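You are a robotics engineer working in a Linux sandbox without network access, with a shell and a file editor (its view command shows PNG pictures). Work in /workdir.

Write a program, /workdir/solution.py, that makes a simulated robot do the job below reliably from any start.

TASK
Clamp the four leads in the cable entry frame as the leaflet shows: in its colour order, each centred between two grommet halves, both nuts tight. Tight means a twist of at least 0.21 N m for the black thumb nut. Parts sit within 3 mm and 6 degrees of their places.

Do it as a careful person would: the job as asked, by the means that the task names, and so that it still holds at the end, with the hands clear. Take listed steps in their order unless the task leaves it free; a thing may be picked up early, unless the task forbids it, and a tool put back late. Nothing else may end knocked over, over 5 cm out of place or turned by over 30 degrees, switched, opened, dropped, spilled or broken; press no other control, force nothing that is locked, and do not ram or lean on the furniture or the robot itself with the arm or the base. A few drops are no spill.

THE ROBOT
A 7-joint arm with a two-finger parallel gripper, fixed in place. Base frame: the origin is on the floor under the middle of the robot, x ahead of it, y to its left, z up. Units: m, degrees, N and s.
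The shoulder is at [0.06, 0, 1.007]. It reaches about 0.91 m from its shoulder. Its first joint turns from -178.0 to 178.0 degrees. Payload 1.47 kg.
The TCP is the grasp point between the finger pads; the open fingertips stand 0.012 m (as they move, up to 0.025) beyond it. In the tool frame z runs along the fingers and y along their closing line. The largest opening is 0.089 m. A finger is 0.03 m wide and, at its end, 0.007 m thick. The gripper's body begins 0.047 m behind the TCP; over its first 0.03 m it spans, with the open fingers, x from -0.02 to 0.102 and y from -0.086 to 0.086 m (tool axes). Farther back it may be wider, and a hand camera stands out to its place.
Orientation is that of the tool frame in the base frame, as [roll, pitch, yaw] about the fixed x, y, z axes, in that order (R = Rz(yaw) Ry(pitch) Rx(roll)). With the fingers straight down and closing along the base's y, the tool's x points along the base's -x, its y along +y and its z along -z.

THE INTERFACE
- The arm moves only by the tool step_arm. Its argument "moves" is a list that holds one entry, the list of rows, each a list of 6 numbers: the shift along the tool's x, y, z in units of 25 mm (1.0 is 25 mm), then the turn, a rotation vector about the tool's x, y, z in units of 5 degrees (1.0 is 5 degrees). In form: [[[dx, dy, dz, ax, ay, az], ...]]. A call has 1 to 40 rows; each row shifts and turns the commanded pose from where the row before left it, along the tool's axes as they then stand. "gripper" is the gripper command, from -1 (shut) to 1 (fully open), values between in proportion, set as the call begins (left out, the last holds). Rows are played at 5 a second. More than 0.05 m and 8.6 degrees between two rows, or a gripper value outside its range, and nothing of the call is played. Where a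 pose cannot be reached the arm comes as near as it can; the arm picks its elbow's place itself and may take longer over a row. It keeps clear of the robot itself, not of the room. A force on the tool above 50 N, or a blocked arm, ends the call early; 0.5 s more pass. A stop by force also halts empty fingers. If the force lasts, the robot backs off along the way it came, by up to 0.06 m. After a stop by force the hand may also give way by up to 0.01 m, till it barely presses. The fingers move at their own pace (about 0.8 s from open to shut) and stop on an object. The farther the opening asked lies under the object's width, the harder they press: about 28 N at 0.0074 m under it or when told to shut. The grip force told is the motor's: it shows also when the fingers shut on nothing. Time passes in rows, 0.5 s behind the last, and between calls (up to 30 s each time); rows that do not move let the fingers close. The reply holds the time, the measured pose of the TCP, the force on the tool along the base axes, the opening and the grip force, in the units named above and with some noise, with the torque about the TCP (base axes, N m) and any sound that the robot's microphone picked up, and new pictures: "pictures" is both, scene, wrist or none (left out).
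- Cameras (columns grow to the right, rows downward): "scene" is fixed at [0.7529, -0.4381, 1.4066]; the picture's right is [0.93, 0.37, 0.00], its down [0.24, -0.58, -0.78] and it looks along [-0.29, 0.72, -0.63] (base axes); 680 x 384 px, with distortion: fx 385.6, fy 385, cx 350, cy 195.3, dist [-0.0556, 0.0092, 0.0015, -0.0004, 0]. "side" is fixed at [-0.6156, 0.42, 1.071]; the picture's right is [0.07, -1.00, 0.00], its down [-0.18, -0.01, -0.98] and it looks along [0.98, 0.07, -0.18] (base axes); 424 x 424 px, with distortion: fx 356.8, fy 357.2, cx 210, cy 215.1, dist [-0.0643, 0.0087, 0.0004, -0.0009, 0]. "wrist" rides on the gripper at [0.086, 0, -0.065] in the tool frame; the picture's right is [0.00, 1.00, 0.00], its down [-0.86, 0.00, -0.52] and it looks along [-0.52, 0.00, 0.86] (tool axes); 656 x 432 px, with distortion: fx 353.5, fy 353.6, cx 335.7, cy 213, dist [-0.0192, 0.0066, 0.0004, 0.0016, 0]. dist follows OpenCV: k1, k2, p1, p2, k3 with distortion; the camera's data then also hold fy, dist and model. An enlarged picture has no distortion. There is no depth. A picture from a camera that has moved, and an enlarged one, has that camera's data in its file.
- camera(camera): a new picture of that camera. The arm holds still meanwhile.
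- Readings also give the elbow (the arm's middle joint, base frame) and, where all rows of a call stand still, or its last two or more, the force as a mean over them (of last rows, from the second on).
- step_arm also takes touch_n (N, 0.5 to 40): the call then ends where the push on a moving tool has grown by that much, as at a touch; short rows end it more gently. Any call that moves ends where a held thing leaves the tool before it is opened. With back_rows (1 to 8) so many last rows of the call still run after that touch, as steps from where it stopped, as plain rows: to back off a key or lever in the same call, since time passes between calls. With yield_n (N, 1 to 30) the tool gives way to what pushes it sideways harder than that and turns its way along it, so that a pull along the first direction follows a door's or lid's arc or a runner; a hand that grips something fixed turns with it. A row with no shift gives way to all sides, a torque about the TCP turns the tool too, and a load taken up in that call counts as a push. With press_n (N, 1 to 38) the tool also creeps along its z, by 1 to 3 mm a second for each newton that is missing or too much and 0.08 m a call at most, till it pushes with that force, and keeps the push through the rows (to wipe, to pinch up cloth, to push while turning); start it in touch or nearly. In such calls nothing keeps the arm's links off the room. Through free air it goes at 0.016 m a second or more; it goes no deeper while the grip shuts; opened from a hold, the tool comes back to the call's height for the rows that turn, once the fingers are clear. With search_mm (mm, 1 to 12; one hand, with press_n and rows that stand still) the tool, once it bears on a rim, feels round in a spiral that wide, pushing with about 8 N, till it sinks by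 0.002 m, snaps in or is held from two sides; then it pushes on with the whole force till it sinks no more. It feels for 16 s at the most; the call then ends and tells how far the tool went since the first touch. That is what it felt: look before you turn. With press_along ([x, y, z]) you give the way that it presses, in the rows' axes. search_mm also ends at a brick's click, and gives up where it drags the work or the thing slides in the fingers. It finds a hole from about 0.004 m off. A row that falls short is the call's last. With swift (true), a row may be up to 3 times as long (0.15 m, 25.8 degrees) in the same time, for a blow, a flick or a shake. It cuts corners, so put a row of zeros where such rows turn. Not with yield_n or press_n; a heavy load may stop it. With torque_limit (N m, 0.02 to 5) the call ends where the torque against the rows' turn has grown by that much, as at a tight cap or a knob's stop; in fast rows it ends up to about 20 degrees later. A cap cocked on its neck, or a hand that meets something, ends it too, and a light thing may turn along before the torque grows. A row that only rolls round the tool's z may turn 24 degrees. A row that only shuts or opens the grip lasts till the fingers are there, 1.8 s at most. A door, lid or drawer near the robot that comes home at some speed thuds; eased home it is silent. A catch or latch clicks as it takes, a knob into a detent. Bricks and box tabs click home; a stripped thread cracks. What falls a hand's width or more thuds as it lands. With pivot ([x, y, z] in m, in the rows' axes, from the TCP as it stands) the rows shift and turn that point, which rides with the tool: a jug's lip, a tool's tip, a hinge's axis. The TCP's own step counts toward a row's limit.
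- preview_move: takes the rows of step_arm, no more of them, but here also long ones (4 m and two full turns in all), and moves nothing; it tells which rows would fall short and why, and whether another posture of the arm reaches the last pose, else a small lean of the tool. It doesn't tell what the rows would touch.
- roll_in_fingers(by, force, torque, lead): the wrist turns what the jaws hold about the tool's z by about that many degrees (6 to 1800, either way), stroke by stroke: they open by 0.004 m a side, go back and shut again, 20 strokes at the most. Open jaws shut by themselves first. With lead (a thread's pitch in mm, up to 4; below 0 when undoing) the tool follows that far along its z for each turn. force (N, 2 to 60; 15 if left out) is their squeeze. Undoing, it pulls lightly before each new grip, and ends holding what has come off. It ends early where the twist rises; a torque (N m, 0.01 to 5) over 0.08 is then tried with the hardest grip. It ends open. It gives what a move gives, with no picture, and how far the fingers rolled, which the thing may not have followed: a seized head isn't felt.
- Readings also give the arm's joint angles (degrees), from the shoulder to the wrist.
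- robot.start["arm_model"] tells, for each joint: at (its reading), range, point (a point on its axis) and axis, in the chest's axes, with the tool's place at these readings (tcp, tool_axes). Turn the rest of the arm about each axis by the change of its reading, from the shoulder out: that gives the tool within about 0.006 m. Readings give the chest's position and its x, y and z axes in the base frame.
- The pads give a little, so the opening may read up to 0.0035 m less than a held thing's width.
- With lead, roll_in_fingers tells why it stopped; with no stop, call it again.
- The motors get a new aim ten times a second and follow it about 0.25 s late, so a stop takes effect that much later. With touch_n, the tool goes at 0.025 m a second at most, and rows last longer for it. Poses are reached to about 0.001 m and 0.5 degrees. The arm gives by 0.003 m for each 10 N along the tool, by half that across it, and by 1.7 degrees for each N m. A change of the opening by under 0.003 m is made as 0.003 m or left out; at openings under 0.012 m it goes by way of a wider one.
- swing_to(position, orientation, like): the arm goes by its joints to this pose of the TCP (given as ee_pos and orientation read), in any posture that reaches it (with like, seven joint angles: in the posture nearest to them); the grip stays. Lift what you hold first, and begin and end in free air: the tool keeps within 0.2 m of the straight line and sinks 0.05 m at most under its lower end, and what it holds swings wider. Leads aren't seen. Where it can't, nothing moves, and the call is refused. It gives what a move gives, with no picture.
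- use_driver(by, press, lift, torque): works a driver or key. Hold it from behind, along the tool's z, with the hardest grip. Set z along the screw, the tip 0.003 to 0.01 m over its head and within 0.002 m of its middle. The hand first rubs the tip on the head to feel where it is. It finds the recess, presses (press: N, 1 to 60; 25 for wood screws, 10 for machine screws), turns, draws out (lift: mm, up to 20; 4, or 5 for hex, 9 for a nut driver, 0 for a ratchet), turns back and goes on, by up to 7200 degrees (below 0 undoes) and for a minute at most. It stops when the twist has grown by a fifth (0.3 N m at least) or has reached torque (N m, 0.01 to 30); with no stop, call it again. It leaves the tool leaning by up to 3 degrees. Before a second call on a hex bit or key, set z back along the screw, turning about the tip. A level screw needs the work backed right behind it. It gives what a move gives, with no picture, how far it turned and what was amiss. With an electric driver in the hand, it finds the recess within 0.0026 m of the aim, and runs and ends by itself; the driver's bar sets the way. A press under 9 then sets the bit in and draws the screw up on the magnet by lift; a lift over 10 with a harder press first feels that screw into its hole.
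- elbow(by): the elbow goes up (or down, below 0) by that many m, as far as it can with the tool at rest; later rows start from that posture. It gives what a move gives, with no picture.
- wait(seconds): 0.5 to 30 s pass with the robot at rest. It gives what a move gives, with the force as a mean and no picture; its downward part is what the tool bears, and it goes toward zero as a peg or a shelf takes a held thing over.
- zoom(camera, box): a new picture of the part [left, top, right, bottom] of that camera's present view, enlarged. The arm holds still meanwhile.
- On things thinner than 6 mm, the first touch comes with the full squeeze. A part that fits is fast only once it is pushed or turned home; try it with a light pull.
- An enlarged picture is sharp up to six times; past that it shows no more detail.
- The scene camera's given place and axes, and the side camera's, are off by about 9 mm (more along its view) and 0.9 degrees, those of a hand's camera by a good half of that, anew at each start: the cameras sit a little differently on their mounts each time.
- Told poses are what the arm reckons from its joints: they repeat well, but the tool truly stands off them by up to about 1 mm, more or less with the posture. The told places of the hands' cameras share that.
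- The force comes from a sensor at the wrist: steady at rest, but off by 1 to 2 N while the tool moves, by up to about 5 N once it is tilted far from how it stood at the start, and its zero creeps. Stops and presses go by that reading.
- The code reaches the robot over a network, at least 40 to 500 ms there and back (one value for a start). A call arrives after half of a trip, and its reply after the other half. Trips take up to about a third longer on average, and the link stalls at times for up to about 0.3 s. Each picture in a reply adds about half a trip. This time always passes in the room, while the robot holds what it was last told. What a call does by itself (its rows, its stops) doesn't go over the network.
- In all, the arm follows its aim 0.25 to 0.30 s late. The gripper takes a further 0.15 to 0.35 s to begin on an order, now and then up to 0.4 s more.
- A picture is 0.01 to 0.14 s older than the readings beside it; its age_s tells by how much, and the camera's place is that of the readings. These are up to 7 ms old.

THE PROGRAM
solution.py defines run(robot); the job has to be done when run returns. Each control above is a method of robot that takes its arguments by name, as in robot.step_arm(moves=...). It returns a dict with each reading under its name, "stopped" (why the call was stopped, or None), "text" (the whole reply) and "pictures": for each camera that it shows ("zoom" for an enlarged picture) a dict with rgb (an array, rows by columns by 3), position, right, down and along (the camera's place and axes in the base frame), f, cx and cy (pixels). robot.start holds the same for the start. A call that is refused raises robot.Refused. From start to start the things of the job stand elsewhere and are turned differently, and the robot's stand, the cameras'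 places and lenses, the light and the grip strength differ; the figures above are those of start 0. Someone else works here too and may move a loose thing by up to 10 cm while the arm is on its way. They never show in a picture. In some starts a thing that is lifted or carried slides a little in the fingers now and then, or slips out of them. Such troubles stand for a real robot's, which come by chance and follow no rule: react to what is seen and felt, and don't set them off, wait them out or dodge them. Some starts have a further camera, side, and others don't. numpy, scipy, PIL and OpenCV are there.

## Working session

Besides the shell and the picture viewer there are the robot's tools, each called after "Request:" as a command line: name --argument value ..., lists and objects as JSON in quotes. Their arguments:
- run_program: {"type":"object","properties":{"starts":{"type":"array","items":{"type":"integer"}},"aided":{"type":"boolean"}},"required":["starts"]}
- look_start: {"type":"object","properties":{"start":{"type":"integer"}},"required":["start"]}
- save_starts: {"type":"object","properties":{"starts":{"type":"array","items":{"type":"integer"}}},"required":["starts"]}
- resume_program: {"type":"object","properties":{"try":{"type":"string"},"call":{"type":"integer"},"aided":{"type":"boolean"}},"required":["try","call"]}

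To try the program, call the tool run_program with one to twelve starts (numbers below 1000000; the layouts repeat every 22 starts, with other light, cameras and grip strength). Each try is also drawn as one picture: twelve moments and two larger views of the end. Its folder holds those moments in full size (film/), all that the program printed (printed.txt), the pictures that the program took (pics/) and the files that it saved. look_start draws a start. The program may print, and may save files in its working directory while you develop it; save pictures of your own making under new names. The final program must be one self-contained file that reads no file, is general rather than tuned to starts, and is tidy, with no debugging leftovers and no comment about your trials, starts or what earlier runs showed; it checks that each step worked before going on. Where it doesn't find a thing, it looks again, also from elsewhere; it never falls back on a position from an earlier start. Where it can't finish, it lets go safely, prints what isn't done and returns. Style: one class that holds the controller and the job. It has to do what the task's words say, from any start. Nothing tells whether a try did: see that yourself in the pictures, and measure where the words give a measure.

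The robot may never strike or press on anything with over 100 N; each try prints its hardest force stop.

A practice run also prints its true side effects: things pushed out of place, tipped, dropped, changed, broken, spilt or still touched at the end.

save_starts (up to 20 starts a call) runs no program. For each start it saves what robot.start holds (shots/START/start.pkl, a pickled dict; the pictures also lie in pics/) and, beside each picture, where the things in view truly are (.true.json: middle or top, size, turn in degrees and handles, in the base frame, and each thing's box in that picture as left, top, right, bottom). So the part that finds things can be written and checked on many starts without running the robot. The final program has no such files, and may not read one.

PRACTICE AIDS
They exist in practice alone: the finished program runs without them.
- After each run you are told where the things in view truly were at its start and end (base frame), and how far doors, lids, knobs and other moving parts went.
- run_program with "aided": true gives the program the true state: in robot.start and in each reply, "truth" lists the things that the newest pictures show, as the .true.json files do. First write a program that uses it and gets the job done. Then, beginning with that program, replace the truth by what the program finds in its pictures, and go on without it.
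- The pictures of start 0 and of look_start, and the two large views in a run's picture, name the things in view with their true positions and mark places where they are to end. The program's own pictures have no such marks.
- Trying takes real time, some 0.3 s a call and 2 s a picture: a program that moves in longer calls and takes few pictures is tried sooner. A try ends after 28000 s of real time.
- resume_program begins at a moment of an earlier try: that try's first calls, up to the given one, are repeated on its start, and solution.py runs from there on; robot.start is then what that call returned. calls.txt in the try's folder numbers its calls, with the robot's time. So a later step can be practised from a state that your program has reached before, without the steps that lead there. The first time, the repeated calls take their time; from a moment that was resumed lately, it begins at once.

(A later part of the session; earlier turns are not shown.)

```bash
cd /workdir && cat src/plan.py; sed -n 1,330p src/job.py
```

```text
# ---------------------------------------------------------------- holds and seats

LEANS = (0, 8, -8, 16, -16, 24, -24, 32, -32, 40, -40, 48, -48, 56, -56)


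def grips(thing):
    """Where the jaws can close on a thing, in its own axes and mm.

    Each grip is the closing axis, the middle of the grip, the depths to which the fingertips may bite (the best
    first), and whether the thing can be fitted from it."""
    if thing.role == "half":
        bites = (14, 11, 7.5) if thing.T[2, 2] > -0.5 else (11, 9, 7.5)
        return [(s * axis, (0, 0, 0), bites, axis is Y) for axis in (Y, X, Z) for s in SIDES]
    if thing.role == "lead":
        bites = thing.form.high[0] / MM + np.array([11, 6, 4])
        return [(s * X, (0, y, 0), bites, abs(y) > 50 and s * y < 0) for y in (60, -60, 0) for s in SIDES]
    if thing.role == "bar":
        return [(s * axis, (x, 0, 0), (11, 9, 6), axis is Y and 25 < -s * x < 45)
                for x in (28, -28, 40, -40, 0, 14, -14, 55, -55, 70, -70) for axis in (Y, Z) for s in SIDES]
    around = [spin(Z, a) for a in range(0, 360, 15)]
    return [(R @ Y, R @ X * aside, (9, 6, 4, 2.5) if thing.role == "washer" else (14, 11, 9, 7), True)
            for R in around for aside in (0, 7, -7)]


def holds(thing, corners=(1,)):
    """The poses of the tool against the thing in which it may be picked up.

    A leaning finger takes the thing near its lower corner (1), in its middle (0) or near its upper corner (-1)."""
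    R = thing.T[:3, :3]
    for closing, middle, bites, fits in grips(thing):
        if abs(R[2] @ closing) > 0.4:
            continue
        up = max((s * a for a in (X, Y, Z) for s in SIDES if abs(a @ closing) < 1e-6), key=lambda a: R[2] @ a)
        between = [s.corners for s in thing.form.solids
                   if abs((s.middle - np.multiply(middle, MM)) @ np.cross(closing, up)) < s.radius + 16 * MM]
        width = np.ptp(np.vstack(between) @ closing)
        off_middle = 0.2 * abs(middle[0]) if thing.role in ("bar", "lead") else 5 * np.linalg.norm(middle)
        fingers = jaws(width).solids[0].corners
        for lean, corner in itertools.product(LEANS, corners):
            along = spin(closing, lean) @ -up
            axes = np.column_stack([np.cross(closing, along), closing, along])
            anchor = np.array([-corner * np.clip(lean / 2, -9, 9) * MM, 0, fingertip(width)])
            G = pose(np.multiply(middle, MM) - axes @ anchor, axes)
            slack = (thing.form.corners @ up).max() - (carry(G, fingers) @ up).min()
            for rank, bite in enumerate(np.add(bites, (1 - corner) * 9 * abs(np.sin(np.radians(lean))))):
                cost = abs(lean) + angle(R @ along, -Z) + 10 * rank + off_middle + 30 * abs(R[2] @ closing)
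                if bite > 3 or angle(R @ along, -Z) < 2:
                    yield Record(pose=pose((slack - bite * MM) * up) @ G, width=width, fits=fits, cost=cost,
                                 pinch=bite < 3)


def fingerings(thing):
    """The gaps and poses of the tool at which a fingertip rests on top of the thing, the most upright first."""
    top = carry(thing.T, thing.form.corners)[:, 2].max()
    spots = thing.T[:3, 3] + np.vstack([(0, 0, 0), circle(6 * MM, (0, 0, 0), 6)])
    ends = [(0, 0), (0, 12), (0, -12)] + [(s * lean, -s * 12) for lean in (16, 32, 48) for s in SIDES]
    for (lean, x), spot, y, yaw in itertools.product(ends, spots, (0, 16, -16, 40, -40), range(0, 360, 15)):
        gap, axes = 2 * abs(y) * MM, fingers_down(yaw) @ spin(Y, lean)
        T = pose(spot - axes @ (x * MM, (y + 4.5 * np.sign(y)) * MM, fingertip(gap)), axes)
        yield gap, lifted(T, top - lowest([(jaws(gap), T)]))


def seats(order):
    """The leaflet's steps: what goes where on the frame.

    A part has to go in straight from `entry` above its seat. It is aimed `press` deeper than where it is let go,
    which is `lift` above its seat, and stops at a push of `touch` N. It can slide at its seat by `play`, and counts
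    as sitting there when it is seen within the `leeway` (mm and degrees)."""
    def seat(name, x, z, entry, touch, press=0.0, lift=0.0, turn=LEVEL, play=(0, 0, 0), leeway=(2.5, 4.5)):
        return Record(name=name, pose=pose((x * MM, 0, z * MM)) @ turn, entry=entry * MM, touch=touch,
                      press=press * MM, lift=lift * MM, play=np.multiply(play, MM),
                      leeway=np.multiply(leeway, (MM, 1)), doubts=0)

    lanes, stud = list(zip(SLOTS, order)), STUD_TOP - POST_TOP
    return ([seat(half, x, RAIL_TOP + 9, POST_TOP - RAIL_TOP, 9, press=1.5) for x, (_, half) in lanes]
            + [seat(lead, x, RAIL_TOP + 17, 9, 3, lift=0.8, play=(0, 25, 0)) for x, (lead, _) in lanes]
            + [seat(half, x, POST_TOP - 9, 18, 9, press=1.5, turn=OVER) for x, (_, half) in lanes]
            + [seat("bar", 0, POST_TOP + 6, stud, 4, lift=0.8, leeway=(3.5, 12))]
            + [seat("washer", x, POST_TOP + 13.25, stud - 12, 3, lift=8, leeway=(2.5, 8)) for x in STUDS]
            + [seat("nut", x, POST_TOP + 23.4, stud - 14, 5, press=2, lift=7.4, play=(0, 0, 7.4), leeway=(2.5, 8))
               for x in STUDS])


def rests_on(upper, lower):
    """Whether a part at one seat is in the way of the other seat."""
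    x, _, z = upper.pose[:3, 3] - lower.pose[:3, 3]
    return z > MM and (abs(x) < MM or "bar" in (upper.name, lower.name))


def alike(role, T):
    """The poses that look the same as T for a thing of this role."""
    return [T @ turned(Z, a) for a in range(0, 360, 15 if role in ("washer", "nut") else 180)]


def lined_up(role, T, target):
    """The pose that looks the same as the target and is the least turn away from T."""
    if role in ("washer", "nut", "lead"):
        axis = Y if role == "lead" else Z
        own, wanted = T[:3, :3] @ axis, target[:3, :3] @ axis
        if role != "nut" and own @ wanted < 0:
            wanted = -wanted
        return pose(target[:3, 3], spin(np.cross(own, wanted), angle(own, wanted)) @ T[:3, :3])
    return min(alike(role, target), key=lambda U: apart(T, U)[1])


def levelled(R):
    """The axes turned the least way till one of them is upright."""
    up = max((s * axis for axis in R.T for s in SIDES), key=lambda axis: axis[2])
    return spin(np.cross(up, Z), angle(up, Z)) @ R


def turnings(thing, seat):
    """The axes with which a thing may be put down to get nearer to the way up that its seat asks, the best first.

    The last choice is to leave it the way up that it is."""
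    R = levelled(thing.T[:3, :3])
    top = R[:, 2] * np.sign(seat.pose[2, 2])
    if thing.role in ("lead", "washer") or top[2] > 0.5 or thing.role == "bar" and top[2] < -0.5:
        return [[R]]
    if top[2] < -0.5:
        return [[spin(R[:, 1], 90 * s) @ R for s in SIDES], [R]]
    tops = [top, -top] if thing.role == "bar" else [top]
    return [[spin(np.cross(top, Z), degrees) @ R for top in tops] for degrees in (90, 70, 50, 38, 0)]


def seated(thing, seat, frame):
    """The pose against the frame that a thing has at this seat, slid as near to where it is seen as it can be."""
    seen = inverse(frame) @ thing.T
    return lined_up(thing.role, seen, pose(np.clip((seen - seat.pose)[:3, 3], -seat.play, seat.play)) @ seat.pose)


def sits(thing, seat, frame, slack=1):
    return np.all(apart(frame @ seated(thing, seat, frame), thing.T) < slack * seat.leeway)


def under(thing, bodies, margin):
    """Whether one of the bodies lies over the thing, or within a margin of that."""
    return any(clearance(thing.form, lifted(thing.T, by * MM), bodies) < margin for by in range(8, 60, 8))


def off_centre(lead):
    return abs(lead.on_frame[1, 3])


def arm_clearance(chain, joints, bodies):
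    """The least distance from the forearm and the wrist to the bodies."""
    points = forward(chain, joints)[1]
    line = np.linspace(points[3], points[5], 8)
    return min((distance(carry(inverse(T), line), form.solids).min() for form, T in bodies), default=1) - 60 * MM


def way_in(T):
    """The direction, as near to straight up as the jaws allow, in which the open hand leaves the pose."""
    return unit(Z - T[2, 1] * T[:3, 1])


def backed(T, by):
    return pose(by * way_in(T)) @ T


# ---------------------------------------------------------------- the job

CRUISE = 110 * MM       # how high over the bench the hand and its load travel
HOVER = 30 * MM         # how far before its grip the hand takes a last look
CENTRED = 1.3 * MM      # how far a lead may be off along its groove, and half as much again under the bar
NUT_TORQUE, THREAD_PITCH = 0.3, 1.25
TIGHTENINGS = 3         # one nut, the other, and the first once more
MOST_ATTEMPTS = 40
RINGS = ((0.45, 0.66), (0.48, 0.62), (0.44, 0.57))      # how far from the shoulder the bench is looked over
WHOLE_PICTURE = (0, 0, 656, 432)
FINER = (2, 1.5, 1, 0.7, 0.5, 0.4, 0.3, 0.2, 0.2, 0.15)
SEARCH_ORDER = (("lead",), ("bar",), ("tray",), ("rack",), ("half", "nut", "washer"))


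class Job:
    """Drives the arm and clamps the leads. A step that does not work raises RuntimeError and is tried anew."""

    def __init__(self, robot):
        self.robot = robot
        self.chain = read_chain(robot.start)
        self.kinds = catalogue()
        self.things, self.steps, self.held = [], [], None
        self.reviewed, self.tightened = None, 0
        self.mount, self.lens, self.hue = CAMERA, None, None
        self.bench, self.facing, self.outline = self.chain.shoulder[2] - 0.25, 0.0, None
        self.read(robot.start)

    def the(self, name):
        return next((t for t in self.things if t.name == name), None)

    def loose(self, name):
        return [t for t in self.things if t.name == name and not t.seat]

    def lying(self, but=None):
        """The things that are not in the hand."""
        return [t for t in self.things if t is not but and not (self.held and t is self.held.thing)]

    def spares(self, but=None):
        """The parts that lie about loose."""
        return [t for t in self.lying(but) if t.role in PARTS and not t.seat]

    def bodies(self, but=None):
        return [body(t) for t in self.lying(but)]

    def strays(self):
        """The loose parts that lie near the frame and may hide some of it."""
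        return nearby([body(t) for t in self.spares()], *body(self.the("frame")), 0)

    def covered(self, thing, shift=0 * Z):
        """Whether another part lies over the thing, or would after this shift of it."""
        above = [body(t) for t in self.lying(but=thing) if t.role in PARTS and t.T[2, 3] > thing.T[2, 3] + 4 * MM]
        return under(Record(form=thing.form, T=pose(shift) @ thing.T), above, -1.5 * MM)

    def forget(self, thing):
        self.things = [t for t in self.things if t is not thing]

    def load(self, T):
        """What the hand holds, with the tool at T."""
        if not self.held:
            return []
        form = self.held.thing.form
        if self.held.thing.role == "half":
            form = squeezed(form, self.held.hold.pose[:3, 1], min(1, (self.gap + 0.2 * MM) / self.held.hold.width))
        return [(form, T @ self.held.pose)]

    def middle(self):
        return self.chain.shoulder + spin(Z, self.facing) @ (0.5 * X)

    # ------------------------------------------------------------ moving

    def read(self, reply):
        self.tool = pose(reply["ee_pos"], Rotation.from_euler("xyz", reply["orientation"], degrees=True).as_matrix())
        self.gap, self.squeeze = reply["finger_gap"], reply["gripper_force"]
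        self.joints = np.array(reply["joint angles"])
        if self.held and (self.squeeze < 2 or self.gap < self.held.hold.width - 6 * MM):
            thing, self.held = self.held.thing, None
            self.forget(thing)
            raise RuntimeError(f"the {thing.name} has slipped out of the fingers")
        if self.held and "left the tool" in (reply["stopped"] or ""):
            raise RuntimeError(reply["stopped"])
        return reply["stopped"]

    def step(self, path, rests=0, **options):
        """Plays the poses and then some rows at rest; tells why the arm was stopped, if it was."""
        shifts = [offset(LEVEL, inverse(a) @ b) for a, b in zip([self.tool, *path], path)]
        rows = [np.r_[d[:3] / 0.025, np.degrees(d[3:]) / 5].tolist() for d in shifts] + [[0.0] * 6] * rests
        return self.read(self.robot.step_arm(moves=[rows], **options))

    def glide(self, T, pace, rests=0, **options):
        """Goes straight to T in rows of this length."""
        length, turn = apart(self.tool, T)
        count = int(np.clip(np.ceil(max(length / pace, turn / 3)), 1, 36))
        d = offset(self.tool, T)
        return self.step([nudged(self.tool, d * (i + 1) / count) for i in range(count)], rests, **options)

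    @staticmethod
    def expect(stopped):
        if stopped:
            raise RuntimeError(stopped)

    def move(self, T, rests=0):
        """Goes straight to T, where nothing should be met."""
        self.expect(self.glide(T, 10 * MM, rests, touch_n=12))

    def settle(self, T):
        self.move(T, 3)
        for _ in range(3):
            miss = offset(self.tool, T)
            if np.linalg.norm(miss[:2]) < 0.2 * MM:
                break
            self.move(nudged(self.tool, 0.7 * miss), 3)

    def grip(self, gap):
        return self.step([], 1, gripper=float(np.clip(2 * gap / OPEN - 1, -1, 1)))

    def free(self, joints, margin):
        """Whether the arm, the hand and its load keep clear of everything in this posture."""
        T = forward(self.chain, joints)[0]
        own = [(jaws(self.gap), T), (wrist_shape(), T), *self.load(T)]
        floor = lowest(own) - margin
        tall = [(form, U) for form, U in self.bodies() if carry(U, form.corners)[:, 2].max() > floor]
        return (floor > self.bench and arm_clearance(self.chain, joints, tall) > margin
                and all(clearance(*part, tall) > margin for part in own))

    def inward(self, T, by):
        return pose(by * unit((self.chain.shoulder - T[:3, 3]) * (1, 1, 0))) @ T

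    def raised(self, T, height=CRUISE):
        """The reachable pose nearest over T in which the hand and its load are this high over the bench."""
        T = lifted(T, max(0, self.bench + height - lowest([(jaws(self.gap), T), (wrist_shape(), T), *self.load(T)])))
        for pull in (0, 10, 20, 35, 50, 80, -30, -60):
            if posture(self.chain, self.inward(T, pull * MM)) is not None:
                return self.inward(T, pull * MM)
        raise RuntimeError("no way over the place")

    def rise(self):
        if lowest([(jaws(self.gap), self.tool), *self.load(self.tool)]) < self.bench + CRUISE - 5 * MM:
            self.expect(self.glide(self.raised(self.tool), 15 * MM))
        for _ in range(3):
            if not self.free(self.joints, 5 * MM):
                self.move(lifted(self.inward(self.tool, 10 * MM), HOVER))

    def travel(self, T):
        """Takes the hand through the free air over the things to the pose over T."""
        self.rise()
        goal = self.raised(T)
        first, last = lifted(self.inward(self.tool, 0.12), 0.05), lifted(self.inward(goal, 0.12), 0.05)
        for route in ([goal], [last, goal], [first, goal], [first, last, goal]):
            postures = [posture(self.chain, stop) for stop in route]
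            if all(q is not None for q in postures) and all(
                    self.free(q, 8 * MM) for a, b in zip([self.joints, *postures], postures)
                    for q in np.linspace(a, b, 3 + int(np.abs(b - a).max() / 8))[1:]):
                break
        else:
            raise RuntimeError("no free way to the place")
        for stop, joints in zip(route, postures):
            self.swing(stop, joints)

    def carry_to(self, T):
        """Takes the hand to just over T: straight there if the way is free, else high over the things."""
        d = offset(self.tool, backed(T, HOVER))
        postures = [posture(self.chain, nudged(self.tool, share * d)) for share in np.linspace(0, 1, 25)]
        if (all(q is not None and self.free(q, 6 * MM) for q in postures)
                and np.abs(np.diff([self.joints, *postures], axis=0)).max() < 10):
            self.move(backed(T, HOVER))
        else:
            self.travel(T)

    def swing(self, T, joints, splits=2):
        """Goes by the joints to a posture, in shorter legs if need be, or else to any posture with the tool at T."""
        goal = dict(position=T[:3, 3].tolist(),
                    orientation=Rotation.from_matrix(T[:3, :3]).as_euler("xyz", degrees=True).tolist())
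        try:
            reply = self.robot.swing_to(**goal, like=joints.tolist())
        except self.robot.Refused:
            halfway = (self.joints + joints) / 2
            if splits and np.abs(joints - halfway).max() > 15:
                self.swing(forward(self.chain, halfway)[0], halfway, splits - 1)
                return self.swing(T, joints, splits - 1)
            reply = self.robot.swing_to(**goal)
        self.expect(self.read(reply))

    # ------------------------------------------------------------ looking

    def zoom(self, box):
        """An enlarged picture, taken once the arm stands still."""
        for _ in range(5):
            before = self.joints
            self.step([], 1)
            if np.abs(self.joints - before).max() < 1:
                break
        picture = self.robot.zoom(camera="wrist", box=[int(round(side)) for side in box])["pictures"]["zoom"]
        view = make_view(picture, self.tool[:3, 3], self.mount, self.gap)
        return view if self.hue is None else add_tints(view, self.hue)

    def pixels(self, T, points):
        """Where the points lie in the whole picture with the tool at T."""
        return project(Record(pose=T @ self.mount, **self.lens), points)

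    def overlooks_frame(self, T):
        """Whether the camera has enough of the frame in view while the hand comes down to T."""
        frame = self.the("frame")
        pixels = self.pixels(lifted(T, 0.09), carry(frame.T, frame.form.points))
        return angle(T[:3, 2], -Z) < 45 and np.all((pixels > 0) & (pixels < WHOLE_PICTURE[2:]), axis=1).mean() > 0.2

    def picture(self, points, margin):
        """An enlarged picture of the points and a margin round them."""
        size = np.array(WHOLE_PICTURE[2:])
        points = np.vstack([points + margin * s * a for a in (X, Y) for s in SIDES])
        pixels = np.clip(self.pixels(self.tool, points), 0, size)
        half = size / 2 * np.clip((np.ptp(pixels, axis=0) / size).max(), 0.2, 1)
        middle = np.clip((pixels.min(0) + pixels.max(0)) / 2, half, size - half)
        return self.zoom(np.r_[middle - half, middle + half])

    def frame_picture(self, *bodies):
        """An enlarged picture of the bodies with the frame under them, down to its foot."""
        points = np.vstack([carry(T, form.corners) for form, T in bodies])
        return self.picture(np.vstack([points, np.c_[points[:, :2], np.full(len(points), self.bench)]]), 28 * MM)

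    def camera_at(self, eye, tilt):
        """The tool's pose with the camera at this place, turned away from the robot, and the fingers tilted outward."""
        axes = fingers_down(heading(eye - self.chain.shoulder)) @ spin(Y, tilt)
        return pose(eye - axes @ CAMERA[:3, 3], axes)

    def look_at(self, points, margin, sideways, inward):
        """A picture of the points from about the direction that leans this many degrees from straight above."""
        point = points.mean(0)
        radial = spin(Z, heading(point - self.chain.shoulder))
        least = max(0.26, 1.3 * (np.linalg.norm(points - point, axis=1).max() + margin))
        for more, farther in itertools.product(sorted(range(48, -61, -12), key=abs), (0, 0.07, 0.15)):
            direction = radial @ spin(X, sideways) @ spin(Y, -inward - more) @ Z
            eye = point + (least + farther) * direction
            slant = np.degrees(np.arctan2(direction @ unit((self.chain.shoulder - eye) * (1, 1, 0)), direction[2]))
            T = self.camera_at(eye, 24 + slant)
            joints = posture(self.chain, T)
            if (joints is not None and lowest([(jaws(self.gap), T), *self.load(T)]) > self.bench + CRUISE
                    and self.free(joints, 15 * MM)):
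                self.travel(T)
                return self.picture(points, margin)
        raise RuntimeError("no view of the place")

    def look_twice(self, points, margin, attempt=0):
        """Two pictures of the points from either side of their length, from other directions at each attempt."""
        spans = (points - points.mean(0)) @ spin(Z, heading(points.mean(0) - self.chain.shoulder))[:, :2]
        choices = sorted(((0, 22), (19, 15), (-19, 15)), key=lambda way: np.std(spans @ way) * (1.4 if way[0] else 1))
        inward, sideways = choices[attempt % 3]
        views = [self.look_at(points, margin, s * sideways, s * inward) for s in SIDES]
        for view in views:
            view.covers += self.load(view.tool)
        return views

    def overhead(self, radius, turn):
        """A pose high over the bench with the camera looking straight down, or a little inward near the robot."""
        eye = self.chain.shoulder + spin(Z, self.facing + turn) @ (radius, 0, 0.165)
        return self.camera_at(eye, min(31, 31 + 190 * (radius - 0.52)))

    def sweep(self, radius, turns):
        """Pictures from high over the bench, along an arc round the shoulder."""
        views = []
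        for turn in turns:
            with contextlib.suppress(self.robot.Refused):
                self.travel(self.overhead(radius, turn))
                views.append(self.zoom(WHOLE_PICTURE))
                views[-1].covers += self.load(views[-1].tool)
        if not views:
            raise RuntimeError("no way over the bench")
        return views

    def face_bench(self):
        """Finds the camera's true place on the hand, and the bench, at which the room's camera is roughly aimed."""
        scene = self.robot.start["pictures"]["scene"]
        eye, along = np.array(scene["position"]), np.array(scene["along"])
        self.facing = self.facing or heading(eye + along * (self.bench - eye[2]) / along[2] - self.chain.shoulder)
        views, fingers = [], []
        for turn in (20, 0, -20):
            views += self.sweep(0.58, [turn])
            fingers += [self.zoom((15, 225, 330, 432)), self.zoom((341, 225, 656, 432))]
        self.mount, quality = calibrate(fingers)
        self.lens, self.hue = dict(f=views[0].f, centre=views[0].centre), bench_hue([view.rgb for view in views])
        self.see_bench([add_tints(view, self.hue) for view in views])
        if quality < 0.5:
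            raise RuntimeError("the fingers do not show clearly")

    def see_bench(self, views):
        """Notes the bench's outline and the direction to its middle."""
        self.outline = bench_outline(views, self.bench, self.middle())
        moments = cv2.moments(self.outline - np.float32(self.chain.shoulder[:2]))
        self.facing = heading((moments["m10"], moments["m01"]))

    def prepare(self, attempt):
        """Finds the bench, all the things and the leaflet's order."""
        self.things = []
        self.grip(OPEN)
        self.face_bench()
        near, far = RINGS[attempt % 3]
        views = self.sweep(near, (-50, -17, 17, 50)) + self.sweep(far, (55, 33, 11, -11, -33, -55))
        self.bench = bench_level(views, self.middle(), self.bench + np.arange(-0.12, 0.12, 0.005)) - 4 * MM
        self.see_bench(views)
        self.take_in(views, self.outline, (("leaflet",), ("frame",)))
        frame = self.the("frame")
        if not frame or not self.the("leaflet"):
            raise RuntimeError("the frame or the leaflet is not to be seen")
        close = self.look_twice(carry(frame.T, frame.form.corners), 15 * MM)
        frame.T = fit(close, *body(frame), (5, 5, 5, 0.05, 0.05, 3), (3, 2, *FINER))
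        self.bench = frame.T[2, 3]
        self.take_in(views, self.outline, SEARCH_ORDER)
        self.read_leaflet()

    def take_in(self, views, area, groups, anyhow=False):
        """Adds the missing things that the views show, one group of roles after the other; gives all sightings."""
        hints = [(seat.name, lifted(self.the("frame").T @ seat.pose, share * seat.entry))
                 for seat in self.unfilled()[:1] for share in (0, 0.5, 1)]
        found = []
        for roles in groups:
            found += [thing for sort in self.kinds.values() if sort.role in roles and missing(self.things, sort)
                      for thing in candidates(views, sort, self.lying(), self.bench, area, anyhow, hints)]
            self.things += surest(found, self.things)
        return found

    def hunt(self, views, area, attempt):
        """Looks in the views for the missing things, however they lie, and then closely where a part shows faintly."""
        tried = []
        for thing in sorted(self.take_in(views, area, SEARCH_ORDER, anyhow=True), key=lambda t: -t.grade):
            if (thing.role in PARTS and missing(self.things, thing.kind) and thing.grade > 0.6 and len(tried) < 3
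                    and not any(same_place(thing, other) for other in tried)):
                tried.append(thing)
                close = self.look_twice(carry(thing.T, thing.form.corners), 45 * MM, attempt)
                self.take_in(close, circle(40 * MM, thing.T[:3, 3])[:, :2], [(thing.role,)], anyhow=True)
```

```bash
cd /workdir && sed -n 331,640p src/job.py
```

```text
    def read_leaflet(self):
        leaflet = self.the("leaflet")
        panel = carry(leaflet.T @ turned(X, LEAFLET_LEAN), np.c_[patch((67, 200), (9, 96), 200), np.zeros(4)] * MM)
        for sideways, inward in ((0, 35), (20, 30), (-20, 30), (0, 20)):
            view = self.look_at(panel, 15 * MM, sideways, inward)
            order = colour_order(view, fit([view], *body(leaflet), (4, 4, 1, 0.2, 0.05, 1), (3, 2, 1.5, 1, 0.7, 0.5)))
            leads = [self.find(colour + " lead")[0] for colour in order or ()]
            if leads:
                self.steps = seats([(lead.name, "blue half" if lead.form.high[0] > 9 * MM else "black half")
                                    for lead in leads])
                return
        raise RuntimeError("the leaflet cannot be read")

    def survey(self, attempt):
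        """Looks over the whole bench, from other places at each attempt, and finds all the loose things anew."""
        turns = np.linspace(-58, 58, 6 + attempt % 2)
        near, far = RINGS[(attempt + 1) % 3]
        views = self.sweep(near, turns[::2]) + self.sweep(far, turns[::-1])
        self.find_frame(views)
        self.things = [t for t in self.things
                       if t.seat or t.role in ("frame", "leaflet") or self.held and t is self.held.thing]
        self.take_in(views, self.outline, SEARCH_ORDER)
        self.hunt(views, self.outline, attempt)

    def find(self, name):
        """The loose things of this name, looked for if need be."""
        for attempt in range(3):
            if not self.loose(name):
                self.survey(attempt)
        if not self.loose(name):
            raise RuntimeError(f"no {name} is to be seen")
        return self.loose(name)

    def look_around(self, place, attempt):
        """Looks for what has gone missing near a place."""
        middle = np.r_[place[:2], self.bench + 20 * MM]
        self.hunt(self.look_twice(middle[None], 0.2, attempt), circle(0.19, middle)[:, :2], attempt)

    def refit(self, views, thing, doubt=0):
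        """Corrects a thing's pose by the views and tells whether they show it.

        A fit with a grade below `doubt` is set against all the other ways that the thing may lie."""
        covers = covering(self.lying(but=thing), thing.name)
        frame = self.the("frame").T
        poses = [frame @ seated(thing, seat, frame) for seat in self.unfilled()
                 if seat.name == thing.name and sits(thing, seat, frame, 3)]
        poses += [thing.T, pose(thing.T[:3, 3], levelled(thing.T[:3, :3]))]
        seen = best_fit(views, thing.kind, [(thing.form, T) for T in poses], covers)
        if seen.grade < doubt:
            seen = tumbled_fit(views, seen, covers, self.bench)
        if sure(seen):
            thing.T = seen.T
        return sure(seen)

    def inspect(self, thing, attempt):
        """Looks closely at a thing and its neighbours, and at the frame if that is among them."""
        views = self.look_twice(carry(thing.T, thing.form.corners), 35 * MM, attempt)
        for other in self.lying(but=thing):
            if not other.seat and clearance(*body(thing), [body(other)], 30 * MM) < 30 * MM:
                if other.role == "frame":
                    self.see_frame(views)
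                elif other.role != "leaflet":
                    self.refit(views, other)
        if not self.refit(views, thing, 1.4 if abs(thing.T[2, 2]) > 0.95 else 1.7):
            self.forget(thing)
            self.look_around(thing.T[:3, 3], attempt + 1)
            raise RuntimeError(f"the {thing.name} is not where it was")

    def see_frame(self, views):
        """Corrects the frame's pose by close views: first with all that sits on it, then finely by its own edges."""
        frame, covers = self.the("frame"), self.strays()
        whole, level = assembled(frame.form), pose((*frame.T[:2, 3], self.bench), spin(Z, heading(frame.T[:3, 0])))
        fits = []
        for shift in (None, 0, 8, -8, 16, -16):
            T = level if shift is None else fit(views, whole, level @ pose(shift * MM * X),
                                                (6, 6, 0.02, 0.01, 0.01, 3), (6, 5, 4, 3, 2), covers)
            T = fit(views, whole, T, (3, 3, 0.3, 0.05, 0.05, 2), FINER[:6], covers)
            fits.append((support(views, whole, T, covers)[1] - 0.02 * abs(T[2, 3] - self.bench) / MM, T))
            quality, T = max(fits, key=lambda result: result[0])
            if shift is not None and quality > 0.4:
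                break
        if quality < 0.33:
            raise RuntimeError("the frame is not where it was")
        self.set_frame(fit(views, frame.form, T, (0.3, 0.3, 0.3, 0.05, 0.05, 0.2), FINER[3:], covers))

    def find_frame(self, views):
        """Finds the frame in wide views, wherever it has got to."""
        frame = self.the("frame")
        found = candidates(views, frame.kind, [], self.bench, circle(0.15, frame.T[:3, 3])[:, :2])
        seen = max([best_fit(views, frame.kind, [body(frame)], self.strays()), *found], key=lambda t: t.grade)
        if not sure(seen):
            raise RuntimeError("the frame is not to be seen")
        self.set_frame(lined_up("frame", frame.T, seen.T))

    def set_frame(self, T):
        """Notes the frame's pose, and with it that of all the parts on it."""
        frame = self.the("frame")
        frame.T, frame.form.riders = T, [(t.form, t.on_frame) for t in self.things if t.seat]
        for thing in self.things:
            if thing.seat:
                thing.T = T @ thing.on_frame

    def see_load(self, view):
        """Corrects how the held thing sits in the hand, where it may have slid."""
        (form, T), = self.load(view.tool)
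        axes, fits = view.tool[:3, :3], []
        for x, z in ((0, 0), (0, 4), (4, 0), (-4, 0), (0, 8)):
            U = fit([view], form, pose(axes @ (x, 0, z) * MM) @ T, (3, 0.5, 3, 1, 5, 1), (2, *FINER), axes=axes)
            fits.append((np.mean(support([view], form, U, blur=0.2)) - 0.003 * np.hypot(x, z), U))
        quality, T = max(fits, key=lambda result: result[0])
        if quality < 0.36:
            raise RuntimeError(f"the {self.held.thing.name} has shifted in the hand")
        self.held.pose = inverse(view.tool) @ T

    # ------------------------------------------------------------ planning

    def room(self, T, width, opening, bodies):
        """How much room the jaws have at T while they move between two gaps; None where the hand cannot be."""
        if (lowest([(jaws(width), T)]) < self.bench + MM or lowest([(wrist_shape(), T)]) < self.bench + 8 * MM
                or any(clearance(jaws(gap), T, bodies, MM) < MM for gap in {opening, width, (width + opening) / 2})):
            return None
        joints = posture(self.chain, T)
        if (joints is None or clearance(wrist_shape(), T, bodies) < 8 * MM
                or arm_clearance(self.chain, joints, bodies) < 10 * MM
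                or any(clearance(jaws(opening), backed(T, by * MM), bodies, MM) < MM for by in (14, 28))):
            return None
        spare = clearance(jaws(opening), lifted(T, 4 * MM), bodies, 5 * MM)
        return Record(cost=0.03 * abs(joints[6]) + 3 * (5 - spare / MM) + max(0, 50 - joints[3]))

    def pick_ways(self, thing, choices):
        """Those of the holds by which the thing can be gripped where it lies, roughly the best first."""
        others = self.bodies(but=thing)
        for hold in sorted(choices, key=lambda hold: hold.cost):
            T = lifted(thing.T @ hold.pose, 2.5 * MM * hold.pinch)
            for extra, cost in ((12 * MM, 0), (7 * MM, 10)):
                room = self.room(T, hold.width, hold.width + extra, others)
                if room:
                    yield Record(hold=hold, opening=hold.width + extra, cost=hold.cost + room.cost + cost)
                    break

    def ending(self, thing, grip, width, targets, lift, fitting=False):
        """The best of the target poses at which a thing can be let go with the tool at `grip` on it, or None."""
        others = self.bodies(but=thing)
        ends = [(target, lifted(target @ grip, lift)) for target in targets]
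        for target, T in sorted(ends, key=lambda end: -end[1][:3, 0] @ (end[1][:3, 3] - self.chain.shoulder)):
            room = (not fitting or self.overlooks_frame(T)) and self.room(T, width, width + 6 * MM, others)
            if room:
                return Record(target=target, cost=room.cost)
        return None

    def plan(self, thing, choices, targets, lift, fitting=False):
        """The best of the holds to take the thing to one of the target poses with, or None."""
        best = None
        for way in () if self.covered(thing) else self.pick_ways(thing, choices):
            hold = way.hold
            if best and hold.cost > best.cost - 12:
                break
            end = self.ending(thing, hold.pose, hold.width, targets, max(lift, 2.5 * MM * hold.pinch), fitting)
            if end and (not best or way.cost + end.cost < best.cost):
                best = Record(hold=hold, opening=way.opening, cost=way.cost + end.cost, target=end.target)
        return best

    def free_places(self, thing, attitudes):
        """For a few free spots of the bench, the poses in which the thing can lie there, turned from these axes."""
        others = self.bodies(but=thing) + [(apron_shape(), self.the("frame").T)]
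        spots = np.array([self.chain.shoulder + spin(Z, self.facing + turn) @ (radius * X)
                          for radius in (0.38, 0.44, 0.5, 0.56, 0.62) for turn in range(-48, 49, 6)])
        spots[:, 2] = self.bench + 5 * MM
        space = np.min([distance(carry(inverse(T), spots), form.solids) for form, T in others]
                       + [[cv2.pointPolygonTest(self.outline, spot[:2], True) - 30 * MM for spot in spots]], axis=0)
        worth = np.minimum(space, 0.11) - 0.05 * np.linalg.norm(spots - thing.T[:3, 3], axis=1)
        for spot in spots[np.argsort(-worth)[:4]]:
            poses = [pose(spot, spin(Z, yaw) @ R) for R in attitudes for yaw in range(0, 360, 30)]
            poses = [lifted(T, self.bench - lowest([(thing.form, T)])) for T in poses]
            yield [T for T in poses if clearance(thing.form, T, others, 25 * MM) > 20 * MM]

    def drags(self, thing):
        """The shifts that take a thing along the ground to a more open place, the best first."""
        others, start = self.bodies(but=thing), lifted(thing.T, 1.5 * MM)

        def openness(shift):
            place = thing.T[:3, 3] + shift
            column = place + np.outer(np.arange(12, 100, 15) * MM, Z)
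            space = np.min([distance(carry(inverse(T), column), form.solids) for form, T in others], axis=0)
            edge = cv2.pointPolygonTest(self.outline, place[:2], True)
            too_far = max(0, np.linalg.norm((place - self.chain.shoulder)[:2]) - 0.62)
            return (np.minimum(space, 50 * MM).mean() + min(edge, 50 * MM) - 0.3 * too_far
                    - 50 * MM * self.covered(thing, shift))

        touch = np.clip(clearance(thing.form, start, others), -2.5 * MM, 0) - 0.5 * MM
        shifts = [spin(Z, yaw) @ X * length * MM for yaw in range(0, 360, 20) for length in (20, 40)]
        least = openness(0 * Z) + 2 * MM
        return sorted((s for s in shifts if openness(s) > least and all(
            clearance(thing.form, pose(share * s) @ start, others) > touch for share in (0.25, 0.5, 0.75, 1))),
            key=openness, reverse=True)

    # ------------------------------------------------------------ handling

    def pick(self, thing, way):
        self.take_hold(thing, way)
        self.move(backed(self.tool, HOVER))

    def take_hold(self, thing, way):
        hold = way.hold
        self.grip(way.opening)
        self.travel(backed(thing.T @ hold.pose, HOVER))
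        self.move(backed(thing.T @ hold.pose, HOVER))
        view = self.picture(carry(thing.T, thing.form.corners), 12 * MM)
        covers = nearby(covering(self.lying(but=thing), thing.name), *body(thing))
        spread = (3, 3, 0.02, 0.02, 0.02, 2) if thing.role in ("lead", "bar") else (3, 3, 0.5, 1, 1, 3)
        T = fit([view], *body(thing), spread, FINER, covers)
        if grade([view], thing.kind, thing.form, T, covers) < 0.9:
            raise RuntimeError(f"the {thing.name} is not where it was")
        thing.T = lined_up(thing.role, thing.T, T)
        grasp = thing.T @ hold.pose
        self.move(backed(grasp, 14 * MM), 2)
        if hold.pinch:
            self.pinch(grasp, thing.T[:3, 3], way.opening)
        else:
            self.glide(grasp, 3 * MM, 2, touch_n=5)
            if apart(self.tool, grasp)[0] > 3.5 * MM:
                raise RuntimeError(f"the fingers met something beside the {thing.name}")
            self.grip(0)
        if not -4.5 * MM < self.gap - hold.width < 2.5 * MM:
            raise RuntimeError(f"the {thing.name} is not well in the hand")
        short = carry(inverse(grasp), self.tool[:3, 3]) * (1, 0, 1)
        self.held = Record(thing=thing, hold=hold, pose=inverse(hold.pose @ pose(short)))

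    def pinch(self, grasp, middle, opening):
        """Takes a washer that lies flat with the very ends of the pads.

        Its rim has high spots that would spring out, so it is tried lightly and turned till the jaws shut far enough."""
        for _ in range(10):
            self.glide(backed(grasp, 2.5 * MM), 5 * MM, touch_n=12)
            self.step([], 6, press_n=5)
            if apart(self.tool, grasp)[0] > 3.5 * MM:
                break
            if not self.grip(20.3 * MM) and self.gap < 20.3 * MM:
                self.grip(17.3 * MM)
                if self.gap < 18.6 * MM or self.squeeze < 5:
                    break
                if self.gap < 19.7 * MM:
                    return
            turn = 22.5 - np.degrees(np.arccos(np.clip(self.gap / (21 * MM), 0.95, 0.995)))
            self.glide(lifted(pose(middle) @ turned(Z, turn) @ pose(-middle) @ self.tool, 2.5 * MM), 5 * MM, touch_n=12)
            self.grip(opening)
        raise RuntimeError("the washer cannot be pinched")

    def release(self):
        """Lets go and backs off."""
        self.held.thing.T = self.tool @ self.held.pose
        width, self.held = self.held.hold.width, None
        self.grip(width + 6 * MM)
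        self.move(backed(self.tool, HOVER))

    def put_down(self, target):
        """Lays the held thing down at the target pose."""
        thing, T = self.held.thing, target @ inverse(self.held.pose)
        self.carry_to(T)
        self.glide(lifted(T, 12 * MM), 10 * MM, 2, touch_n=8)
        self.glide(lifted(T, max(0, self.bench + MM - lowest([(jaws(self.gap), T)]))), 2 * MM, touch_n=4)
        self.release()
        thing.T = pose(thing.T[:3, 3], levelled(thing.T[:3, :3]))
        thing.T = lifted(thing.T, lowest([(thing.form, target)]) - lowest([body(thing)]))

    def put_away(self):
        """Lays the held thing on a free spot of the bench, if it can be the way up that it was found."""
        thing, grip = self.held.thing, inverse(self.held.pose)
        found, now = thing.T[:3, :3], (self.tool @ self.held.pose)[:3, :3]
        for R in [levelled(found), found] + [levelled(now), now] * (thing.role not in ("lead", "bar")):
            for targets in self.free_places(thing, [R]):
                end = self.ending(thing, grip, self.held.hold.width, targets, 8 * MM)
                if end:
                    return self.put_down(end.target)
        raise RuntimeError(f"no room to put the {thing.name} down")

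    def shift(self, thing, choices, targets):
        """Takes a thing by one of the holds to one of the target poses; tells whether there was a way to."""
        way = self.plan(thing, choices, targets, 3 * MM)
        if way:
            self.pick(thing, way)
            self.put_down(way.target)
        return bool(way)

    def lay_aside(self, thing, attitudes):
        """Moves a thing to a free spot and leaves it there with one of these axes; tells whether there was a way to."""
        turning = angle(attitudes[0][2], thing.T[2, :3]) > 30
        choices = list(holds(thing, (1, 0, -1) if turning else (1,)))
        return any(self.pick_ways(thing, choices)) and any(self.shift(thing, choices, targets)
                                                           for targets in self.free_places(thing, attitudes))

    def clear_away(self, things):
        """Moves one of the things to a free spot; tells whether there was a way to."""
        return any(self.lay_aside(thing, [levelled(thing.T[:3, :3])]) for thing in things)

    def perch(self, washer):
        """Moves a washer that can only be pinched onto a narrow ledge, for a deeper grip; tells whether it could."""
        parts, choices = [body(t) for t in self.spares(but=washer)], list(holds(washer))
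        places = [self.the(name).T @ pose(np.add(ledge, 1.25 * Z) * MM) for name, ledge in LEDGES if self.the(name)]
        return any(clearance(washer.form, T, parts) > 15 * MM and self.shift(washer, choices, alike("washer", T))
                   for T in places)

    def slide(self, thing, way, shift):
        """Grips a thing and shifts it without lifting it."""
        self.take_hold(thing, way)
        self.seat(thing, None)
        self.settle(pose(shift) @ self.tool)
        self.release()
```

```bash
cd /workdir && sed -n 641,935p src/job.py
```

```text
    def draw_out(self, thing):
        """Draws a thing that cannot be lifted from where it lies into the open, if it can be between the jaws."""
        others, shifts = self.bodies(but=thing), self.drags(thing)
        for way, shift in itertools.product(itertools.islice(self.pick_ways(thing, holds(thing)), 8), shifts[:6]):
            if self.room(pose(shift) @ thing.T @ way.hold.pose, way.hold.width, way.opening, others):
                return self.slide(thing, way, shift + 1.5 * MM * Z)
        self.drag(thing, shifts)

    def drag(self, thing, shifts):
        """Moves a thing by one of the shifts with a fingertip on top of it."""
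        others = self.bodies(but=thing)
        ways = ((gap, T, shift) for group in (shifts[:3], shifts[3:15]) if group
                for gap, T in fingerings(thing) if self.room(T, gap, gap, others)
                for shift in group if all(self.room(pose(share * shift) @ T, gap, gap, others) for share in (1, 0.6, 0.3)))
        gap, T, shift = next(ways, (0, None, None))
        if T is None:
            raise RuntimeError(f"no way to take the {thing.name}")
        pressing = dict(press_n=6, press_along=(-T[2, :3]).tolist())
        self.grip(gap)
        self.travel(backed(T, HOVER))
        self.settle(backed(T, HOVER))
        self.glide(backed(T, 2 * MM), 4 * MM, touch_n=6)
        self.step([], 6, **pressing)
        self.glide(pose(shift) @ self.tool, 3 * MM, **pressing)
        thing.T = pose(shift) @ thing.T
        self.move(backed(self.tool, HOVER))

    def lay_ready(self, thing, seat):
        """Helps a thing that cannot be fitted from where it lies: turns it, moves it or a neighbour away, or drags it."""
        near = [t for t in self.spares(but=thing) if clearance(*body(thing), [body(t)]) < 15 * MM]
        if not (any(self.lay_aside(thing, axes) for axes in turnings(thing, seat)) or self.clear_away(near)):
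            self.draw_out(thing)

    def insert(self, seat):
        """Takes the held thing to its seat and lets go there."""
        thing, frame = self.held.thing, self.the("frame")
        end = self.ending(thing, inverse(self.held.pose), self.held.hold.width, alike(thing.role, frame.T @ seat.pose),
                          seat.lift + 3 * MM, fitting=True)
        if not end:
            raise RuntimeError(f"the {thing.name} cannot be fitted as it is held")
        target = inverse(frame.T) @ end.target

        def over(height, aside=(0, 0)):
            T = frame.T @ pose(np.r_[aside, 0] * MM) @ target
            return lifted(lined_up(thing.role, self.tool @ self.held.pose, T) @ inverse(self.held.pose), height)

        def look():
            view = self.frame_picture(*self.load(self.tool), (thing.form, frame.T @ target))
            self.see_load(view)
            view.covers += self.load(view.tool)
            self.see_frame([view])

        peek = (0, 35 * (thing.role == "bar") * np.sign(carry(inverse(frame.T), self.chain.shoulder)[1]))
        self.travel(lifted(frame.T @ pose(np.r_[peek, 0] * MM) @ target @ inverse(self.held.pose), seat.entry + 20 * MM))
        look()
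        for asides in ([(0, 0)] * 2, [(0, 0), (0, 0), (0.5, 0), (-0.5, 0)], [(0, 0), (0, 0.6), (0, -0.6)],
                       [(1, 0), (-1, 0), (0, 1.1), (0, -1.1)]):
            self.move(over(seat.entry + 6 * MM, peek))
            look()
            if any(peek):
                self.move(over(seat.entry + 6 * MM))
            for aside in asides:
                self.settle(over(min(self.height_over(seat), seat.entry) + 1.5 * MM, aside))
                self.glide(lifted(self.tool, seat.lift - seat.press - self.height_over(seat)), 2 * MM, touch_n=seat.touch)
                if self.height_over(seat) < seat.lift + 2.5 * MM:
                    self.release()
                    thing.T = lifted(lined_up(thing.role, thing.T, frame.T @ target), seat.lift * (thing.role == "nut"))
                    return
            self.move(over(seat.entry + 6 * MM))
        raise RuntimeError(f"the {thing.name} does not go in")

    def height_over(self, seat):
        """How high the held thing is over its seat."""
        return (self.tool @ self.held.pose)[2, 3] - (self.the("frame").T @ seat.pose)[2, 3]

    def over_nut(self, nut):
        """The pose in which to roll a nut: upright, or with the least lean that brings it within reach."""
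        place = carry(self.the("frame").T, (*nut.seat.pose[:2, 3], nut.on_frame[2, 3]))
        for lean in np.arange(0, 8, 0.5):
            axes = fingers_down(heading(place - self.chain.shoulder)) @ spin(Y, lean)
            T = pose(place - (fingertip(0.03) - 3.5 * MM) * axes[:, 2], axes)
            if posture(self.chain, lifted(T, HOVER)) is not None:
                return T
        raise RuntimeError("the nut is out of reach")

    def tighten(self, nut):
        """Rolls a nut down its stud till it is tight."""
        frame, seat = self.the("frame"), nut.seat
        self.grip(0.042)
        self.travel(lifted(self.over_nut(nut), HOVER))
        self.move(lifted(self.over_nut(nut), HOVER))
        self.see_frame([self.frame_picture(body(nut))])
        self.settle(lifted(self.over_nut(nut), 12 * MM))
        self.move(self.over_nut(nut), 2)
        for _ in range(8):
            stopped = self.read(self.robot.roll_in_fingers(by=1800, force=20, torque=NUT_TORQUE, lead=THREAD_PITCH))
            if stopped:
                break
        self.move(lifted(self.tool, HOVER))
        self.seat(nut, None)
        nut.T = frame.T @ seat.pose
        self.inspect(nut, 0)
        self.accept(nut)
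        if "torque asked for" not in (stopped or "") or nut.on_frame[2, 3] > seat.pose[2, 3] + 2 * MM:
            raise RuntimeError("the nut is not tight")

    # ------------------------------------------------------------ the steps

    def seat(self, thing, seat):
        """Notes that a thing sits at this seat, which then tells its pose, or at none."""
        frame = self.the("frame").T
        thing.seat = seat
        if seat:
            thing.on_frame, seat.doubts = seated(thing, seat, frame), 0
        self.set_frame(frame)

    def choose(self, seat):
        """The loose part for a seat: first one that lies on the frame, then one that is the right way up."""
        frame = self.the("frame")
        return min(self.find(seat.name), key=lambda t: (clearance(*body(t), [body(frame)]) > 15 * MM,
                                                        -round(t.T[2, 2] * seat.pose[2, 2]), apart(t.T, frame.T)[0]))

    def fill_seat(self, seat, attempt):
        """Takes one step towards having a part at this seat, which counts once it has been seen there."""
        frame = self.the("frame")
        thing = self.choose(seat)
        self.inspect(thing, attempt)
        if self.accept(thing):
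            return
        if self.topmost(seat):
            return self.uncover(seat)
        place = frame.T @ seat.pose
        if attempt < 6 and self.clear_away(t for t in self.spares(but=thing) if under(t, [(thing.form, place)], 6 * MM)):
            return
        way = self.plan(thing, [hold for hold in holds(thing) if hold.fits], alike(thing.role, place), seat.lift, True)
        flat = thing.role == "washer" and thing.T[2, 3] < self.bench + 10 * MM
        if flat and (not way or way.hold.pinch and attempt < 8) and self.perch(thing):
            return
        if not way:
            return self.lay_ready(thing, seat)
        self.pick(thing, way)
        self.insert(seat)
        self.confirm(thing)

    def topmost(self, seat):
        """The fitted part that has to come off first to get at this seat, if any."""
        top = max((t for t in self.fitted(*PARTS) if rests_on(t.seat, seat)), key=lambda t: t.T[2, 3], default=None)
        return top and (self.topmost(top.seat) or top)

    def uncover(self, seat):
        """Takes a part off that is in the way of an empty seat, once several looks have shown it to be empty."""
        seat.doubts += 1
        if seat.doubts < 3:
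            raise RuntimeError(f"the {seat.name} is not seen at its seat")
        top = self.topmost(seat)
        own = top.seat
        self.seat(top, None)
        self.inspect(top, 0)
        self.lay_ready(top, own)

    def centre(self, lead):
        """Slides a fitted lead along its groove to the middle."""
        shift = self.the("frame").T[:3, 1] * -lead.on_frame[1, 3]
        way = next(self.pick_ways(lead, [hold for hold in holds(lead) if hold.fits]), None)
        if not way:
            raise RuntimeError(f"no way to centre the {lead.name}")
        self.slide(lead, way, shift)
        self.confirm(lead)

    def confirm(self, thing):
        """Looks whether the thing that has just been let go is at its seat."""
        view = self.frame_picture(body(thing))
        self.see_frame([view])
        if self.refit([view], thing):
            if thing.role == "lead":
                self.gauge(view, thing)
            self.accept(thing)

    def gauge(self, view, lead):
        """Measures how far along its groove a lead lies, which one view tells only when the height is given."""
        frame, covers = self.the("frame").T, covering(self.lying(but=lead), lead.name)
        for seat in self.unfilled():
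            if seat.name == lead.name and sits(lead, seat, frame, 1.6):
                lead.T = fit([view], lead.form, frame @ seated(lead, seat, frame), (0.3, 2, 0.03, 0.03, 0.03, 0.5),
                             FINER[2:], covers, axes=frame[:3, :3])

    def accept(self, thing):
        """Notes that a thing is fitted, if it lies at an empty seat of its kind."""
        for seat in self.unfilled():
            if seat.name == thing.name and sits(thing, seat, self.the("frame").T):
                self.seat(thing, seat)
        return thing.seat is not None

    def unfilled(self):
        return [seat for seat in self.steps if not any(t.seat is seat for t in self.things)]

    def misplaced(self, parts, slack, attempt=0):
        """Looks over the frame and gives, one by one, those of these fitted parts that are not seen at their seats."""
        frame = self.the("frame")
        views = self.look_twice(carry(frame.T, frame.form.corners), 70 * MM, attempt)
        self.find_frame(views)
        for thing in parts:
            if self.refit(views, thing) and sits(thing, thing.seat, frame.T, slack):
                self.seat(thing, thing.seat)
            else:
                yield thing

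    def fitted(self, *roles):
        return [t for t in self.things if t.seat and t.role in roles]

    def review(self, attempt):
        """Finds the frame and the leads again and, while the bar is not on, takes back what has been disturbed."""
        parts = self.fitted("lead") + [t for t in self.fitted("half") if attempt > 2 and not self.covered(t)]
        for thing in self.misplaced(parts, 1.2, attempt):
            self.seat(thing, thing.seat if self.fitted("bar") else None)

    def recover(self, attempt):
        """Gets the hand empty and clear after a step went wrong, and looks at how things lie now."""
        place = self.tool[:3, 3]
        self.get_clear()
        if not self.held:
            self.grip(OPEN)
            if self.lost():
                self.look_around(place, attempt)
            if self.lost() or attempt % 4 == 3:
                self.survey(attempt)
        self.review(attempt)
        if self.held:
            self.put_away()

    def lost(self):
        """Whether there is a part whose place is not known."""
        return any(missing(self.things, sort) for sort in self.kinds.values() if sort.role in PARTS)

    def get_clear(self):
        """Frees the hand, unless it still holds something, and raises it."""
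        with contextlib.suppress(RuntimeError):
            self.step([], 3)
        if not self.held:
            self.grip(max(self.gap + 6 * MM, 20 * MM))
        if lowest([(jaws(self.gap), self.tool), *self.load(self.tool)]) < self.bench + CRUISE - HOVER:
            self.glide(backed(self.tool, HOVER), 5 * MM, touch_n=25)
        self.rise()

    def advance(self, attempt):
        """Takes the next step of the job."""
        seats_left = self.unfilled()
        limit = CENTRED * (1 + len(self.fitted("bar")) / 2 + attempt / 10)
        crept = [t for t in self.fitted("lead") if off_centre(t) > limit]
        if not self.steps:
            self.prepare(attempt)
        elif crept and not self.tightened:
            self.centre(crept[0])
        elif (not seats_left or seats_left[0].name == "bar") and self.reviewed != len(seats_left):
            self.review(attempt)
            self.reviewed = len(seats_left)
        elif seats_left:
            self.fill_seat(seats_left[0], attempt)
        else:
            self.tighten(self.fitted("nut")[self.tightened % 2])
            self.tightened += 1

    def progress(self):
        return bool(self.steps) + len(self.steps) - len(self.unfilled()) + self.tightened

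    def work(self):
        """Goes through the steps till the job is done or a step has failed too often."""
        best, attempt, trouble = 0, 0, None
        while self.tightened < TIGHTENINGS and attempt < MOST_ATTEMPTS:
            try:
                if self.steps and (trouble or attempt % 5 == 4):
                    self.recover(attempt)
                trouble = None
                self.advance(attempt)
            except (RuntimeError, self.robot.Refused) as error:
                trouble = error
            best, attempt = (self.progress(), 0) if self.progress() > best else (best, attempt + 1)
        self.finish(trouble)

    def finish(self, trouble):
        """Leaves the hand empty and clear, and prints what is not done."""
        undone = [f"the {seat.name} at {seat.pose[0, 3] / MM:.0f} mm is not fitted" for seat in self.unfilled()]
        if self.tightened < TIGHTENINGS:
            undone.append(f"the nuts are not tight ({trouble or 'too many tries'})")
        try:
            self.get_clear()
            if self.held:
                self.put_away()
            if not undone:
                undone = [f"the {t.name} is not seen in its place" for t in self.misplaced(self.fitted("lead"), 1.2)]
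                undone += [f"the {t.name} is off centre" for t in self.fitted("lead") if off_centre(t) > 3 * MM]
            self.rise()
        except (RuntimeError, self.robot.Refused) as error:
            undone.append(str(error))
        print("Not done: " + "; ".join(undone) if undone else "Done.")
```

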